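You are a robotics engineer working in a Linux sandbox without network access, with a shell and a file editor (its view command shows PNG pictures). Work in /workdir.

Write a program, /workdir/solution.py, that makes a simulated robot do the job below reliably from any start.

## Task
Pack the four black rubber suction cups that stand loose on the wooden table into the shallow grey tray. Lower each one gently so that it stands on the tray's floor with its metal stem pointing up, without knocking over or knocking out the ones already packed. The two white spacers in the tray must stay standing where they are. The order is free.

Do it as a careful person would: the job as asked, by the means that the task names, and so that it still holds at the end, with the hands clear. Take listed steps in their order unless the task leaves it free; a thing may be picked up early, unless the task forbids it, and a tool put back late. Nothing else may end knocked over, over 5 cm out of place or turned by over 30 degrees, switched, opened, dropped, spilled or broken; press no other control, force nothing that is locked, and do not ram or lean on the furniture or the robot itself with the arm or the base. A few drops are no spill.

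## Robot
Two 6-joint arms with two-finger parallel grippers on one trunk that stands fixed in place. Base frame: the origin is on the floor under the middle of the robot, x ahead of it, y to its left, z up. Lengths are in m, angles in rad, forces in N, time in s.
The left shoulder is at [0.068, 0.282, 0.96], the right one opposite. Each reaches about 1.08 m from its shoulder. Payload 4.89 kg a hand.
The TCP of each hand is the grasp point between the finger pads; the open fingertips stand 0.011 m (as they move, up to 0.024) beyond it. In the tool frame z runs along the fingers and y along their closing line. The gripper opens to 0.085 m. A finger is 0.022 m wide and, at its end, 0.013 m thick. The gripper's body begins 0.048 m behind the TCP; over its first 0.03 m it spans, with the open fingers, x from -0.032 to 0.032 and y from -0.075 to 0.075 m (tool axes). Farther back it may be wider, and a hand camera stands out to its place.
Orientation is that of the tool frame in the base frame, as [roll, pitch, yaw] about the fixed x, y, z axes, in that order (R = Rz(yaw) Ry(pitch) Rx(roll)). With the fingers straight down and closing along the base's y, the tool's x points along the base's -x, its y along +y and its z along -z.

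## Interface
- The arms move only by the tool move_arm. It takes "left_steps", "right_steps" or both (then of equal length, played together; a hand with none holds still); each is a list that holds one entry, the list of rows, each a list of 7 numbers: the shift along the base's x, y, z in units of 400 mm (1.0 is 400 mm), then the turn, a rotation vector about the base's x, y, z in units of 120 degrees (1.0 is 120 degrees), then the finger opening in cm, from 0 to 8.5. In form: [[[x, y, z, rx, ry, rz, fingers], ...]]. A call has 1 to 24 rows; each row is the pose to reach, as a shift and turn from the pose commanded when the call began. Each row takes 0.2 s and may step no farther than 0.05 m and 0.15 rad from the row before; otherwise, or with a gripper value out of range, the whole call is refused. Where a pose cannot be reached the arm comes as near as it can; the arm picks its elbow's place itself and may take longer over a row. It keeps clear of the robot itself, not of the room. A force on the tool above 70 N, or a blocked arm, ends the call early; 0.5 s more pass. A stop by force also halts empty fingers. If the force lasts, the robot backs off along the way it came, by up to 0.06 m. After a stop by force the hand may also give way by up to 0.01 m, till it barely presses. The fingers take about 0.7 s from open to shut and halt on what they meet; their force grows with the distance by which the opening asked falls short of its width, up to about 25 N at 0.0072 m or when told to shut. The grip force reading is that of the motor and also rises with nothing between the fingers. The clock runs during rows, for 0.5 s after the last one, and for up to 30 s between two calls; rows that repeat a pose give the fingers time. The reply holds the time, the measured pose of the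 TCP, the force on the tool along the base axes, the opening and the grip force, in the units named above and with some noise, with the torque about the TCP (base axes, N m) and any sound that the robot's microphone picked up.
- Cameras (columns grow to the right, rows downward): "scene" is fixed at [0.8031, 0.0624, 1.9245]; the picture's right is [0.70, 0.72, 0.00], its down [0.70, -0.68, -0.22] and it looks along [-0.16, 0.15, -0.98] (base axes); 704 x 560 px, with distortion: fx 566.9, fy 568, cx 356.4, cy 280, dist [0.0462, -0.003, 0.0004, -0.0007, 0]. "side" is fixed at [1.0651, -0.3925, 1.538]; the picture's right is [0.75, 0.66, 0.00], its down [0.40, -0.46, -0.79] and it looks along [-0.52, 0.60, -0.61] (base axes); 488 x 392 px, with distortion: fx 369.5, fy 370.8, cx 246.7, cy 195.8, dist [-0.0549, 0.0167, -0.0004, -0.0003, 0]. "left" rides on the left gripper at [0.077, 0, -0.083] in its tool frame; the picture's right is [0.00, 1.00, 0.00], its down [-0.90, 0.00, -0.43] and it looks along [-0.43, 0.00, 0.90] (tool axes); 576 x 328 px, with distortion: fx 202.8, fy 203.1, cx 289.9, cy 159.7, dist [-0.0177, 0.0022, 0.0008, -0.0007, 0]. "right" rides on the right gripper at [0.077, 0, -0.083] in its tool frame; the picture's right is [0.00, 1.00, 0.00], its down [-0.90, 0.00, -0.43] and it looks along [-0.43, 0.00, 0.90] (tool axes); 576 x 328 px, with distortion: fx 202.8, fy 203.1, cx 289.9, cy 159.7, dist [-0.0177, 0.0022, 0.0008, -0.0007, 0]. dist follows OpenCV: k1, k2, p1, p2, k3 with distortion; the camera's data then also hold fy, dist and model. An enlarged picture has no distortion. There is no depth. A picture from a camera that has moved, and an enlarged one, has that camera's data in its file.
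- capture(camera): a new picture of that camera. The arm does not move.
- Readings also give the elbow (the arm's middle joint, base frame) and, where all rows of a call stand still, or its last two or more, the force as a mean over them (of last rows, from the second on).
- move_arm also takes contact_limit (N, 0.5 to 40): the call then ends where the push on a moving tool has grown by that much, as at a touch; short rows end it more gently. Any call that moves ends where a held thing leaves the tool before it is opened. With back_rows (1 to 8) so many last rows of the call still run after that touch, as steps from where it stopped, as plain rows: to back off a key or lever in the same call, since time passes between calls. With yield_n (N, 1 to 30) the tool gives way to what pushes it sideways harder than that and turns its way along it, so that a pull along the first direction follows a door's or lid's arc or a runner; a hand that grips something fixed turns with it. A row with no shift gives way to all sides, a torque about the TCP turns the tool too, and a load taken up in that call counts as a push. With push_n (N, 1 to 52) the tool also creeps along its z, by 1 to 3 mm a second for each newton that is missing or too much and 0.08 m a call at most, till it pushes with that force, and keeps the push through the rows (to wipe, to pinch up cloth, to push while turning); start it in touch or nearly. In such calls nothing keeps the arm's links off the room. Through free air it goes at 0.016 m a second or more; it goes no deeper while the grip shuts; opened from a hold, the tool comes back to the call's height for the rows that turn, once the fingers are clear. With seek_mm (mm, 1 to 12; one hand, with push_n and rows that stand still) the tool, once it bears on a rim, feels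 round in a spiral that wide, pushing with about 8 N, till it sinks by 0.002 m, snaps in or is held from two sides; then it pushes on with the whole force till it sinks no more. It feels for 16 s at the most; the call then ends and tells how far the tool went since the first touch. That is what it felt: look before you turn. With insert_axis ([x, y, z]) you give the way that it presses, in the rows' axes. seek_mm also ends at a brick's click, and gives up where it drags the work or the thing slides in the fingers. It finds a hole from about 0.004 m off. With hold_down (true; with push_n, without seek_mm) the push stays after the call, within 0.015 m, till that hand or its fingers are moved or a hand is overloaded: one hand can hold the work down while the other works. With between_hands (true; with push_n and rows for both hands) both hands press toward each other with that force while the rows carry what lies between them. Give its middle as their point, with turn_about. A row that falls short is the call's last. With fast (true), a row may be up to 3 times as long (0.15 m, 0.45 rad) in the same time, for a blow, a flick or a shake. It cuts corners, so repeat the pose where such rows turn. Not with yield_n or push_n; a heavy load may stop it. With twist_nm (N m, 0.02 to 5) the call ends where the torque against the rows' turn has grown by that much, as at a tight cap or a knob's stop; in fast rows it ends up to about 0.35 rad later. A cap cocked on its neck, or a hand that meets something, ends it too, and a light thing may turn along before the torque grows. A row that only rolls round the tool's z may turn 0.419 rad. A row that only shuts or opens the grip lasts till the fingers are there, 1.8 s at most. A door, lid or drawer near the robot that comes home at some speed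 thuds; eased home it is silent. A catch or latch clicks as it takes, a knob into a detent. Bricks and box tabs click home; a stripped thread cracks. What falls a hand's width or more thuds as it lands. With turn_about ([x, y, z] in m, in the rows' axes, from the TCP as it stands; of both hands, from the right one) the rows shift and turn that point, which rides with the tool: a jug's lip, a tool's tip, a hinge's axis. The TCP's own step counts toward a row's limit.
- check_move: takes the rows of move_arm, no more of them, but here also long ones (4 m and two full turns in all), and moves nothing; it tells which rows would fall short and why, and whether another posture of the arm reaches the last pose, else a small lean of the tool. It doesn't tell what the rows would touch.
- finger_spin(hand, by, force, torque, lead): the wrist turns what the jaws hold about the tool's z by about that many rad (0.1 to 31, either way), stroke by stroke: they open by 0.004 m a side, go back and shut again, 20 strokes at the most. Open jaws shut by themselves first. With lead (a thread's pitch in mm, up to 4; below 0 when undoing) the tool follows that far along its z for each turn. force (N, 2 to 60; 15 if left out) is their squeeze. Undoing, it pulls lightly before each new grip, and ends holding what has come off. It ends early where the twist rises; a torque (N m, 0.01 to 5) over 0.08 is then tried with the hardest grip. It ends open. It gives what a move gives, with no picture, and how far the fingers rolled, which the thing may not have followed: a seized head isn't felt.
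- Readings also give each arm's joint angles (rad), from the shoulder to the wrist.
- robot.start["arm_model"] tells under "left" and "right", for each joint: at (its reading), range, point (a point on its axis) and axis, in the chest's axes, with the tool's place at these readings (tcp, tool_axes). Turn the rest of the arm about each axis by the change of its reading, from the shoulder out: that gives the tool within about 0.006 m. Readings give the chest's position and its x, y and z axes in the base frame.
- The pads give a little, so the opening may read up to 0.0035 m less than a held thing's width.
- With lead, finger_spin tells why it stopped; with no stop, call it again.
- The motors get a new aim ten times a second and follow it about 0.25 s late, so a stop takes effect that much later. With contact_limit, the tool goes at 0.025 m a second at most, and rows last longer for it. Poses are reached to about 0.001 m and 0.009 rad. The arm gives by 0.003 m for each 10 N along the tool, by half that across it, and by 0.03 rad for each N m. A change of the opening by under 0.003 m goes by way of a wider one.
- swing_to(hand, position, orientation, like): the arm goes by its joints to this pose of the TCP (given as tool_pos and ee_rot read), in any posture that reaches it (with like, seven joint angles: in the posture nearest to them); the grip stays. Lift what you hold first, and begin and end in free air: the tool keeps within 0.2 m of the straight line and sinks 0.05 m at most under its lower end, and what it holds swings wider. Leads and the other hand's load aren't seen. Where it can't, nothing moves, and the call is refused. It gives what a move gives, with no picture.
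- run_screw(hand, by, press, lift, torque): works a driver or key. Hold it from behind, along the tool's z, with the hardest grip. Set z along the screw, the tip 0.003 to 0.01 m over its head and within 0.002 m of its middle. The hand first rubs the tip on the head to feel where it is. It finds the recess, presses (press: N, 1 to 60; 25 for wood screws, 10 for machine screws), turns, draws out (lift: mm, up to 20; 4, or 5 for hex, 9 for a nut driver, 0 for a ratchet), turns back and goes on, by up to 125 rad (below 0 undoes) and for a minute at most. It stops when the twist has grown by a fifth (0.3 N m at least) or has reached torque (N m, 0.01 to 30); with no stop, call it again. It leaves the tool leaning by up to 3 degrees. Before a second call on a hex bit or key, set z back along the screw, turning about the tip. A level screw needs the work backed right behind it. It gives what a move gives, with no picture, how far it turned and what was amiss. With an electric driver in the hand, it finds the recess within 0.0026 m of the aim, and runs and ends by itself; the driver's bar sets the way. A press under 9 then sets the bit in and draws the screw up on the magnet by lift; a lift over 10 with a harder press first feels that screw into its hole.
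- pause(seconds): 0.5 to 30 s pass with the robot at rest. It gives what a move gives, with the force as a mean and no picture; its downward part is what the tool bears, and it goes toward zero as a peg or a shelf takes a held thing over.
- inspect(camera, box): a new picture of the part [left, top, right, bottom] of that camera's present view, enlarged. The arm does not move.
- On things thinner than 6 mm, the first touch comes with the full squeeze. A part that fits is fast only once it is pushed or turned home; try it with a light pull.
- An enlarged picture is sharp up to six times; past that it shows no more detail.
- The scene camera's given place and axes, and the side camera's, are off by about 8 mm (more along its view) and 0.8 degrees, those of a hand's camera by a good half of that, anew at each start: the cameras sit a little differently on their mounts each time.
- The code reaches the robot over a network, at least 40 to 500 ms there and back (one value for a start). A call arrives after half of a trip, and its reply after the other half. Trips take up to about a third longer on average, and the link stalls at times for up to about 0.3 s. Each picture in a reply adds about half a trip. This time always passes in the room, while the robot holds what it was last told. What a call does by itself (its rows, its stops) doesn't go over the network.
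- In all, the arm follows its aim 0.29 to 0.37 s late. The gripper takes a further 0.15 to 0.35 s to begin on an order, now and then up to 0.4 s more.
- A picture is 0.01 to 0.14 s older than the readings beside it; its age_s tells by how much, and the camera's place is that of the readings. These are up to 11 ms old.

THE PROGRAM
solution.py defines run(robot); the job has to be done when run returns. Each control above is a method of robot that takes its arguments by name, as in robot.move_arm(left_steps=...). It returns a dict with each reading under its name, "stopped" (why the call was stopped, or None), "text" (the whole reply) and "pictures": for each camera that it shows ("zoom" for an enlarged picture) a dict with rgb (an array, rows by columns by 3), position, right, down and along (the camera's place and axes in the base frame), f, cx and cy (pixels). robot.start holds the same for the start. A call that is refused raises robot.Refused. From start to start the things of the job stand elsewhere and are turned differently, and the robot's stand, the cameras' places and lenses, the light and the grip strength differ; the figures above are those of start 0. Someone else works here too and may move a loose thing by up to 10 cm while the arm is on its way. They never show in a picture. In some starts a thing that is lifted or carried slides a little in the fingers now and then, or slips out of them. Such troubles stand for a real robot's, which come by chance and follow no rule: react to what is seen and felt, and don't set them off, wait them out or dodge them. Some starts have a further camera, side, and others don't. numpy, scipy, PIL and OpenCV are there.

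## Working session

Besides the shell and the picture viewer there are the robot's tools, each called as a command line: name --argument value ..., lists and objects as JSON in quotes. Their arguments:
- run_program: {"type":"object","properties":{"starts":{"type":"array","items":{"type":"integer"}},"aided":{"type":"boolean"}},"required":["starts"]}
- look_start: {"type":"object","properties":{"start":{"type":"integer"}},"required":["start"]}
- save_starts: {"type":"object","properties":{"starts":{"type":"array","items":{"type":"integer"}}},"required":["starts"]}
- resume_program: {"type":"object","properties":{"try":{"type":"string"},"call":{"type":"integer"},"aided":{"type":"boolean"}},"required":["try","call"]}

Start 0 reads:
clock: 0.0
left_tool_pos: [0.5504, 0.315, 1.1488]
left_ee_rot: [-3.141, 0.0, -3.141]
left_contact_force: [0.0, 0.9, 0.9]
left_ft_torque: [0.0, 0.0, -0.04]
left_opening: 0.0852
left_grasp_force: 0.0
left_joint angles: [-0.059, -0.021, 0.0, 1.576, 1.555, 1.571, -0.059]
left_elbow: [0.0553, 0.4133, 1.3842]
right_tool_pos: [0.4644, -0.0969, 1.1871]
right_ee_rot: [3.142, 0.0, -3.141]
right_contact_force: [-0.5, 0.5, 0.0]
right_ft_torque: [0.0, -0.01, -0.03]
right_opening: 0.0854
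right_grasp_force: 0.1
right_joint angles: [0.412, 0.024, 0.0, 1.433, 1.459, 1.571, 0.412]
right_elbow: [0.0677, -0.408, 1.3853]
chest position: [-0.0, 0.0001, 0.96]
chest axes: [[1.0, 0.0, 0.0], [0.0, 1.0, 0.0], [0.0, 0.0, 1.0]]
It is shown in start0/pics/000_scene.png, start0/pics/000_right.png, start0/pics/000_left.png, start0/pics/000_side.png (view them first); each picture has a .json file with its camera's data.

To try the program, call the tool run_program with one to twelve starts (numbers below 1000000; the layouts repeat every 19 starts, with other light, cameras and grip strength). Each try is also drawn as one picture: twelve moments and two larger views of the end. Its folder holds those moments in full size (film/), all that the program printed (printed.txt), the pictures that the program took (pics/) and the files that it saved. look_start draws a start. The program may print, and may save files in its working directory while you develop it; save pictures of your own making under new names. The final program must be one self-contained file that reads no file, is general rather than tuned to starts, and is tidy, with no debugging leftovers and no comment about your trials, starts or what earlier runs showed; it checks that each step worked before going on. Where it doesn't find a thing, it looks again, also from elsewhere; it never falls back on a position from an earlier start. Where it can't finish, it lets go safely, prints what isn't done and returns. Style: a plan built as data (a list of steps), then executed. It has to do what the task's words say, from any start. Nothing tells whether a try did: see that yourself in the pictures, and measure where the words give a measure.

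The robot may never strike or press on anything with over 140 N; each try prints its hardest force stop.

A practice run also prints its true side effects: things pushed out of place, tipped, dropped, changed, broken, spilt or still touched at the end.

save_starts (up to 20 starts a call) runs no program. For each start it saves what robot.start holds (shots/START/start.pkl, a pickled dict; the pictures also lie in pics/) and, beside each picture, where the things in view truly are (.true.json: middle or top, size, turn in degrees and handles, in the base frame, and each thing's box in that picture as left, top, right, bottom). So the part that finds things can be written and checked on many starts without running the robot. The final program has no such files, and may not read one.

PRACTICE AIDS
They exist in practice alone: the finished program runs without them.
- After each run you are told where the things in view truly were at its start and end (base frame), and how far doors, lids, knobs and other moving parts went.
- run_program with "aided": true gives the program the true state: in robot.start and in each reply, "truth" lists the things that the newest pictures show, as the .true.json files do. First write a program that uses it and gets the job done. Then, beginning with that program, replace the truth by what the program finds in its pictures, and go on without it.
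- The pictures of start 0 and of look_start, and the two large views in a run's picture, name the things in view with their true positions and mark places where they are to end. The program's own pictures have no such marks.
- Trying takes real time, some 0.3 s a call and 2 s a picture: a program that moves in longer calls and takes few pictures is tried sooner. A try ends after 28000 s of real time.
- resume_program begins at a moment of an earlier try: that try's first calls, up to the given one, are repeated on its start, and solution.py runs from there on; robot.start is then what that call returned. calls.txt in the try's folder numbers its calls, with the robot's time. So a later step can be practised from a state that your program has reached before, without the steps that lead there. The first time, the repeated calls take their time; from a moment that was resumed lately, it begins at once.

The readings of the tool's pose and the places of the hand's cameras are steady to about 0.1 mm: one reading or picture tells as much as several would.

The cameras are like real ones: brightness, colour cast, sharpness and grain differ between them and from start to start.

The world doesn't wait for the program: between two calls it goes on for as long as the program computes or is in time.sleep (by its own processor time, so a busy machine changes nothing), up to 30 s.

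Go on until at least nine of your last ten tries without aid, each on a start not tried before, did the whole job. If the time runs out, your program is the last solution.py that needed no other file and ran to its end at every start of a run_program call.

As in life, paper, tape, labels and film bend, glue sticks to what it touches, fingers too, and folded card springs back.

```bash
cd /workdir; ls -laR . | head -50; cat start0/pics/*.json; nproc; python3 -c "import numpy, scipy, cv2; print(numpy.__version__, scipy.__version__, cv2.__version__)"
```

```text
.:
total 16
drwxr-xr-x  4 agent agent 4096 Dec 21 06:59 .
drwxr-xr-x 22 root  root  4096 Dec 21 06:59 ..
drwxr-xr-x  2 agent agent 4096 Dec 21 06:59 pics
drwxr-xr-x  3 agent agent 4096 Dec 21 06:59 start0

./pics:
total 8
drwxr-xr-x 2 agent agent 4096 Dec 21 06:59 .
drwxr-xr-x 4 agent agent 4096 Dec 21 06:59 ..

./start0:
total 12
drwxr-xr-x 3 agent agent 4096 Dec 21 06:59 .
drwxr-xr-x 4 agent agent 4096 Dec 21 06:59 ..
drwxr-xr-x 2 agent agent 4096 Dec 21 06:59 pics

./start0/pics:
total 1212
drwxr-xr-x 2 agent agent   4096 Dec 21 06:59 .
drwxr-xr-x 3 agent agent   4096 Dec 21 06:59 ..
-rw-r--r-- 1 agent agent    271 Jan  1  1970 000_left.json
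-rw-r--r-- 1 agent agent 223807 Jan  1  1970 000_left.png
-rw-r--r-- 1 agent agent    275 Jan  1  1970 000_right.json
-rw-r--r-- 1 agent agent 229491 Jan  1  1970 000_right.png
-rw-r--r-- 1 agent agent    274 Jan  1  1970 000_scene.json
-rw-r--r-- 1 agent agent 494675 Jan  1  1970 000_scene.png
-rw-r--r-- 1 agent agent    277 Jan  1  1970 000_side.json
-rw-r--r-- 1 agent agent 258976 Jan  1  1970 000_side.png
{"position": [0.4731, 0.3157, 1.2319], "right": [-0.001, 1.0, -0.0], "down": [0.9029, 0.0009, 0.4297], "along": [0.4297, 0.0004, -0.9029], "f": 202.8, "cx": 289.9, "cy": 159.7, "fy": 203.1, "dist": [-0.0177, 0.0022, 0.0008, -0.0007, 0], "model": "radial", "age_s": 0.039}{"position": [0.3877, -0.097, 1.2703], "right": [-0.0009, 1.0, -0.0002], "down": [0.9028, 0.0009, 0.4302], "along": [0.4302, 0.0002, -0.9028], "f": 202.8, "cx": 289.9, "cy": 159.7, "fy": 203.1, "dist": [-0.0177, 0.0022, 0.0008, -0.0007, 0], "model": "radial", "age_s": 0.054}{"position": [0.8031, 0.0624, 1.9245], "right": [0.6959, 0.7181, 0.0], "down": [0.7006, -0.679, -0.2192], "along": [-0.1574, 0.1526, -0.9757], "f": 566.9, "cx": 356.4, "cy": 280.0, "fy": 568.0, "dist": [0.0462, -0.003, 0.0004, -0.0007, 0], "model": "radial", "age_s": 0.068}{"position": [1.0651, -0.3925, 1.538], "right": [0.7524, 0.6587, 0.0], "down": [0.4022, -0.4595, -0.7919], "along": [-0.5216, 0.5959, -0.6106], "f": 369.5, "cx": 246.7, "cy": 195.8, "fy": 370.8, "dist": [-0.0549, 0.0167, -0.0004, -0.0003, 0], "model": "radial", "age_s": 0.078}2
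2.3.5 1.16.1 4.12.0
```

View /workdir/start0/pics/000_scene.png

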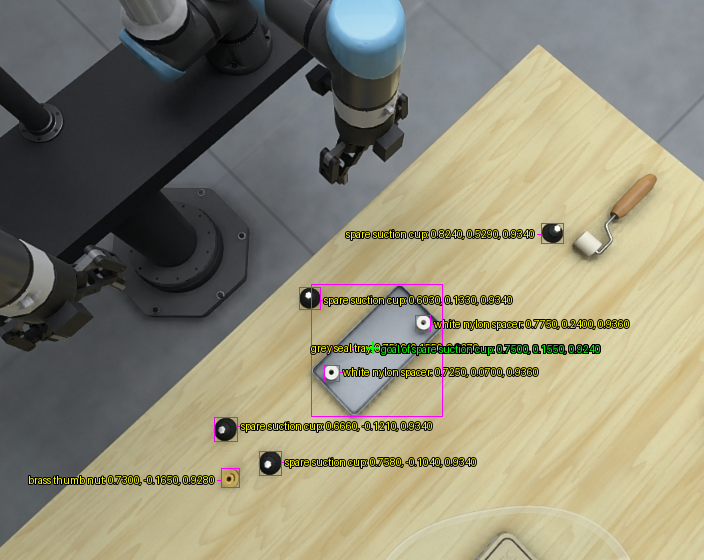

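View /workdir/start0/pics/000_right.png

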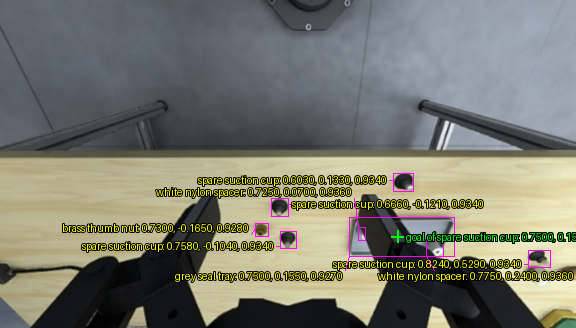

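View /workdir/start0/pics/000_left.png

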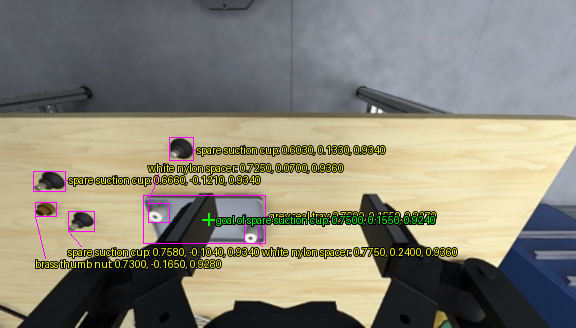

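View /workdir/start0/pics/000_side.png

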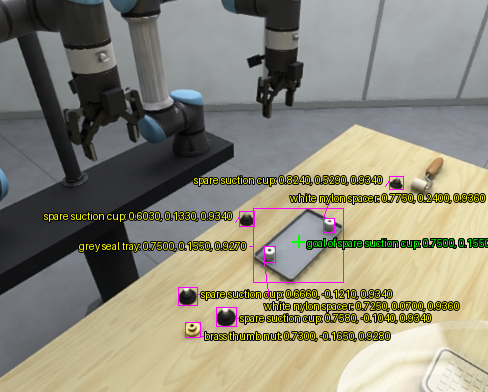

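save_starts --starts '[0,1,2,3,4,5,6,7,8,9,10,11,12,13,14,15,16,17,18]'

```text
shots/0: start.pkl, pics/000_scene.true.json, pics/000_right.true.json, pics/000_left.true.json, pics/000_side.true.json
shots/1: start.pkl, pics/000_scene.true.json, pics/000_right.true.json, pics/000_left.true.json, pics/000_side.true.json
shots/2: start.pkl, pics/000_scene.true.json, pics/000_right.true.json, pics/000_left.true.json, pics/000_side.true.json
shots/3: start.pkl, pics/000_scene.true.json, pics/000_right.true.json, pics/000_left.true.json, pics/000_side.true.json
shots/4: start.pkl, pics/000_scene.true.json, pics/000_right.true.json, pics/000_left.true.json, pics/000_side.true.json
shots/5: start.pkl, pics/000_scene.true.json, pics/000_right.true.json, pics/000_left.true.json, pics/000_side.true.json
shots/6: start.pkl, pics/000_scene.true.json, pics/000_right.true.json, pics/000_left.true.json, pics/000_side.true.json
shots/7: start.pkl, pics/000_scene.true.json, pics/000_right.true.json, pics/000_left.true.json, pics/000_side.true.json
shots/8: start.pkl, pics/000_scene.true.json, pics/000_right.true.json, pics/000_left.true.json, pics/000_side.true.json
shots/9: start.pkl, pics/000_scene.true.json, pics/000_right.true.json, pics/000_left.true.json, pics/000_side.true.json
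shots/10: start.pkl, pics/000_scene.true.json, pics/000_right.true.json, pics/000_left.true.json, pics/000_side.true.json
shots/11: start.pkl, pics/000_scene.true.json, pics/000_right.true.json, pics/000_left.true.json, pics/000_side.true.json
shots/12: start.pkl, pics/000_scene.true.json, pics/000_right.true.json, pics/000_left.true.json, pics/000_side.true.json
shots/13: start.pkl, pics/000_scene.true.json, pics/000_right.true.json, pics/000_left.true.json, pics/000_side.true.json
shots/14: start.pkl, pics/000_scene.true.json, pics/000_right.true.json, pics/000_left.true.json, pics/000_side.true.json
shots/15: start.pkl, pics/000_scene.true.json, pics/000_right.true.json, pics/000_left.true.json, pics/000_side.true.json
shots/16: start.pkl, pics/000_scene.true.json, pics/000_right.true.json, pics/000_left.true.json, pics/000_side.true.json
shots/17: start.pkl, pics/000_scene.true.json, pics/000_right.true.json, pics/000_left.true.json, pics/000_side.true.json
shots/18: start.pkl, pics/000_scene.true.json, pics/000_right.true.json, pics/000_left.true.json, pics/000_side.true.json
```

```bash
cd /workdir; ls -R shots/0 shots/1; cat shots/0/pics/000_scene.true.json; echo; python3 -c "
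import pickle
d=pickle.load(open('shots/0/start.pkl','rb'))
for k,v in d.items():
    if k=='pictures':
        for c,p in v.items(): print(c,{a:(b if a!='rgb' else b.shape) for a,b in p.items()})
    else: print(k,repr(v))
"
```

```text
shots/0:
pics
start.pkl

shots/0/pics:
000_left.json
000_left.png
000_left.true.json
000_right.json
000_right.png
000_right.true.json
000_scene.json
000_scene.png
000_scene.true.json
000_side.json
000_side.png
000_side.true.json

shots/1:
pics
start.pkl

shots/1/pics:
000_left.json
000_left.png
000_left.true.json
000_right.json
000_right.png
000_right.true.json
000_scene.json
000_scene.png
000_scene.true.json
000_side.json
000_side.png
000_side.true.json
{"time_s": 0.0, "things": [{"name": "spare suction cup", "centre": [0.603, 0.133, 0.934], "size": [0.038, 0.038, 0.028], "yaw": 164.0, "tilt": 0, "foot_top_z": [0.92, 0.948], "box": [299, 287, 320, 309]}, {"name": "seal tray", "top": [0.75, 0.155, 0.924], "size": [0.214, 0.104], "yaw": -90.0}, {"name": "spare suction cup", "centre": [0.824, 0.529, 0.934], "size": [0.038, 0.038, 0.028], "yaw": -90.0, "tilt": 0, "foot_top_z": [0.92, 0.948], "box": [541, 223, 563, 243]}, {"name": "spare suction cup", "centre": [0.758, -0.104, 0.934], "size": [0.038, 0.038, 0.028], "yaw": 179.0, "tilt": 0, "foot_top_z": [0.92, 0.948], "box": [259, 451, 281, 475]}, {"name": "spare suction cup", "centre": [0.666, -0.121, 0.934], "size": [0.038, 0.038, 0.028], "yaw": 28.0, "tilt": 0, "foot_top_z": [0.92, 0.948], "box": [214, 417, 237, 441]}, {"name": "white nylon spacer", "centre": [0.775, 0.24, 0.936], "size": [0.024, 0.024, 0.025], "yaw": -90.0, "tilt": 0, "foot_top_z": [0.924, 0.949], "box": [415, 315, 430, 331]}, {"name": "white nylon spacer", "centre": [0.725, 0.07, 0.936], "size": [0.024, 0.024, 0.025],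 "yaw": -90.0, "tilt": 0, "foot_top_z": [0.924, 0.949], "box": [324, 365, 339, 381]}, {"name": "grey seal tray", "centre": [0.75, 0.155, 0.927], "size": [0.22, 0.11, 0.014], "yaw": -90.0, "tilt": 0, "foot_top_z": [0.92, 0.934], "box": [311, 284, 442, 416]}, {"name": "brass thumb nut", "centre": [0.73, -0.165, 0.928], "size": [0.028, 0.028, 0.016], "yaw": -90.0, "tilt": 0, "foot_top_z": [0.92, 0.936], "box": [221, 468, 239, 487]}]}
stopped None
text 'clock: 0.0\nleft_tool_pos: [0.5504, 0.315, 1.1488]\nleft_ee_rot: [-3.141, 0.0, -3.141]\nleft_contact_force: [0.0, 0.9, 0.9]\nleft_ft_torque: [0.0, 0.0, -0.04]\nleft_opening: 0.0852\nleft_grasp_force: 0.0\nleft_joint angles: [-0.059, -0.021, 0.0, 1.576, 1.555, 1.571, -0.059]\nleft_elbow: [0.0553, 0.4133, 1.3842]\nright_tool_pos: [0.4644, -0.0969, 1.1871]\nright_ee_rot: [3.142, 0.0, -3.141]\nright_contact_force: [-0.5, 0.5, 0.0]\nright_ft_torque: [0.0, -0.01, -0.03]\nright_opening: 0.0854\nright_grasp_force: 0.1\nright_joint angles: [0.412, 0.024, 0.0, 1.433, 1.459, 1.571, 0.412]\nright_elbow: [0.0677, -0.408, 1.3853]\nchest position: [-0.0, 0.0001, 0.96]\nchest axes: [[1.0, 0.0, 0.0], [0.0, 1.0, 0.0], [0.0, 0.0, 1.0]]'
clock 0.0
left_tool_pos [0.5504, 0.315, 1.1488]
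left_ee_rot [-3.141, 0.0, -3.141]
left_contact_force [0.0, 0.9, 0.9]
left_ft_torque [0.0, 0.0, -0.04]
left_opening 0.0852
left_grasp_force 0.0
left_joint angles [-0.059, -0.021, 0.0, 1.576, 1.555, 1.571, -0.059]
left_elbow [0.0553, 0.4133, 1.3842]
right_tool_pos [0.4644, -0.0969, 1.1871]
right_ee_rot [3.142, 0.0, -3.141]
right_contact_force [-0.5, 0.5, 0.0]
right_ft_torque [0.0, -0.01, -0.03]
right_opening 0.0854
right_grasp_force 0.1
right_joint angles [0.412, 0.024, 0.0, 1.433, 1.459, 1.571, 0.412]
right_elbow [0.0677, -0.408, 1.3853]
chest position [-0.0, 0.0001, 0.96]
chest axes [[1.0, 0.0, 0.0], [0.0, 1.0, 0.0], [0.0, 0.0, 1.0]]
scene {'position': array([0.8031, 0.0624, 1.9245]), 'right': array([0.6959, 0.7181, 0.    ]), 'down': array([ 0.7006, -0.679 , -0.2192]), 'along': array([-0.1574,  0.1526, -0.9757]), 'f': 566.9, 'cx': 356.4, 'cy': 280.0, 'fy': 568.0, 'dist': array([ 0.0462, -0.003 ,  0.0004, -0.0007,  0.    ]), 'model': 'radial', 'age_s': 0.068, 'rgb': (560, 704, 3)}
right {'position': array([ 0.3877, -0.097 ,  1.2703]), 'right': array([-9.e-04,  1.e+00, -2.e-04]), 'down': array([9.028e-01, 9.000e-04, 4.302e-01]), 'along': array([ 4.302e-01,  2.000e-04, -9.028e-01]), 'f': 202.8, 'cx': 289.9, 'cy': 159.7, 'fy': 203.1, 'dist': array([-0.0177,  0.0022,  0.0008, -0.0007,  0.    ]), 'model': 'radial', 'age_s': 0.054, 'rgb': (328, 576, 3)}
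left {'position': array([0.4731, 0.3157, 1.2319]), 'right': array([-0.001,  1.   , -0.   ]), 'down': array([9.029e-01, 9.000e-04, 4.297e-01]), 'along': array([ 4.297e-01,  4.000e-04, -9.029e-01]), 'f': 202.8, 'cx': 289.9, 'cy': 159.7, 'fy': 203.1, 'dist': array([-0.0177,  0.0022,  0.0008, -0.0007,  0.    ]), 'model': 'radial', 'age_s': 0.039, 'rgb': (328, 576, 3)}
side {'position': array([ 1.0651, -0.3925,  1.538 ]), 'right': array([0.7524, 0.6587, 0.    ]), 'down': array([ 0.4022, -0.4595, -0.7919]), 'along': array([-0.5216,  0.5959, -0.6106]), 'f': 369.5, 'cx': 246.7, 'cy': 195.8, 'fy': 370.8, 'dist': array([-0.0549,  0.0167, -0.0004, -0.0003,  0.    ]), 'model': 'radial', 'age_s': 0.078, 'rgb': (392, 488, 3)}
arm_model {'left': {'at': [-0.05969, -0.02059, 0.0, 1.57656, 1.55596, 1.5708, -0.05969], 'range': [[-2.96706, 2.96706], [-1.65806, 1.95477], [0.0, 0.0], [0.03491, 2.86234], [-1.15192, 4.76475], [-2.96706, 2.96706], [-3.05433, 3.05433]], 'point': [[0.06, 0.42, 0.0], [0.0682, 0.2822, 0.0], [0.0682, 0.2822, 0.0], [0.0517, 0.4125, 0.4249], [0.4429, 0.4359, 0.4308], [0.4505, 0.3091, 0.4308], [0.5503, 0.3151, 0.3308]], 'axis': [[0.0, 0.0, -1.0], [-0.0597, 0.9982, 0.0], [0.0, 0.0, 0.0], [-0.0597, 0.9982, 0.0], [0.0597, -0.9982, 0.0], [0.9982, 0.0597, 0.0001], [-0.0001, 0.0, 1.0]], 'slides': [False, False, False, False, False, False, False], 'tcp': [0.5504, 0.3151, 0.1887], 'tool_axes': [[-1.0, 0.0, -0.0001], [0.0, 1.0, 0.0], [0.0001, 0.0, -1.0]]}, 'right': {'at': [0.41225, 0.02426, 0.0, 1.43326, 1.45822, 1.57097, 0.41225], 'range': [[-2.96706, 2.96706], [-1.65806, 1.95477], [0.0, 0.0], [0.03491, 2.86234], [-1.15192, 4.76475], [-2.96706, 2.96706], [-3.05433, 3.05433]], 'point': [[0.06, -0.42, 0.0], [0.0047, -0.2936, 0.0], [0.0047, -0.2936, 0.0], [0.0667, -0.4094, 0.4249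], [0.4235, -0.2534, 0.4692], [0.3726, -0.137, 0.4692], [0.4643, -0.0969, 0.3693]], 'axis': [[0.0, 0.0, 1.0], [-0.4007, 0.9162, 0.0], [0.0, 0.0, 0.0], [-0.4007, 0.9162, 0.0], [0.4007, -0.9162, 0.0], [-0.9162, -0.4007, -0.0008], [0.0008, 0.0002, -1.0]], 'slides': [False, False, False, False, False, False, False], 'tcp': [0.4644, -0.0969, 0.2272], 'tool_axes': [[-1.0, 0.0, -0.0008], [0.0, 1.0, 0.0002], [0.0008, 0.0002, -1.0]]}}
```

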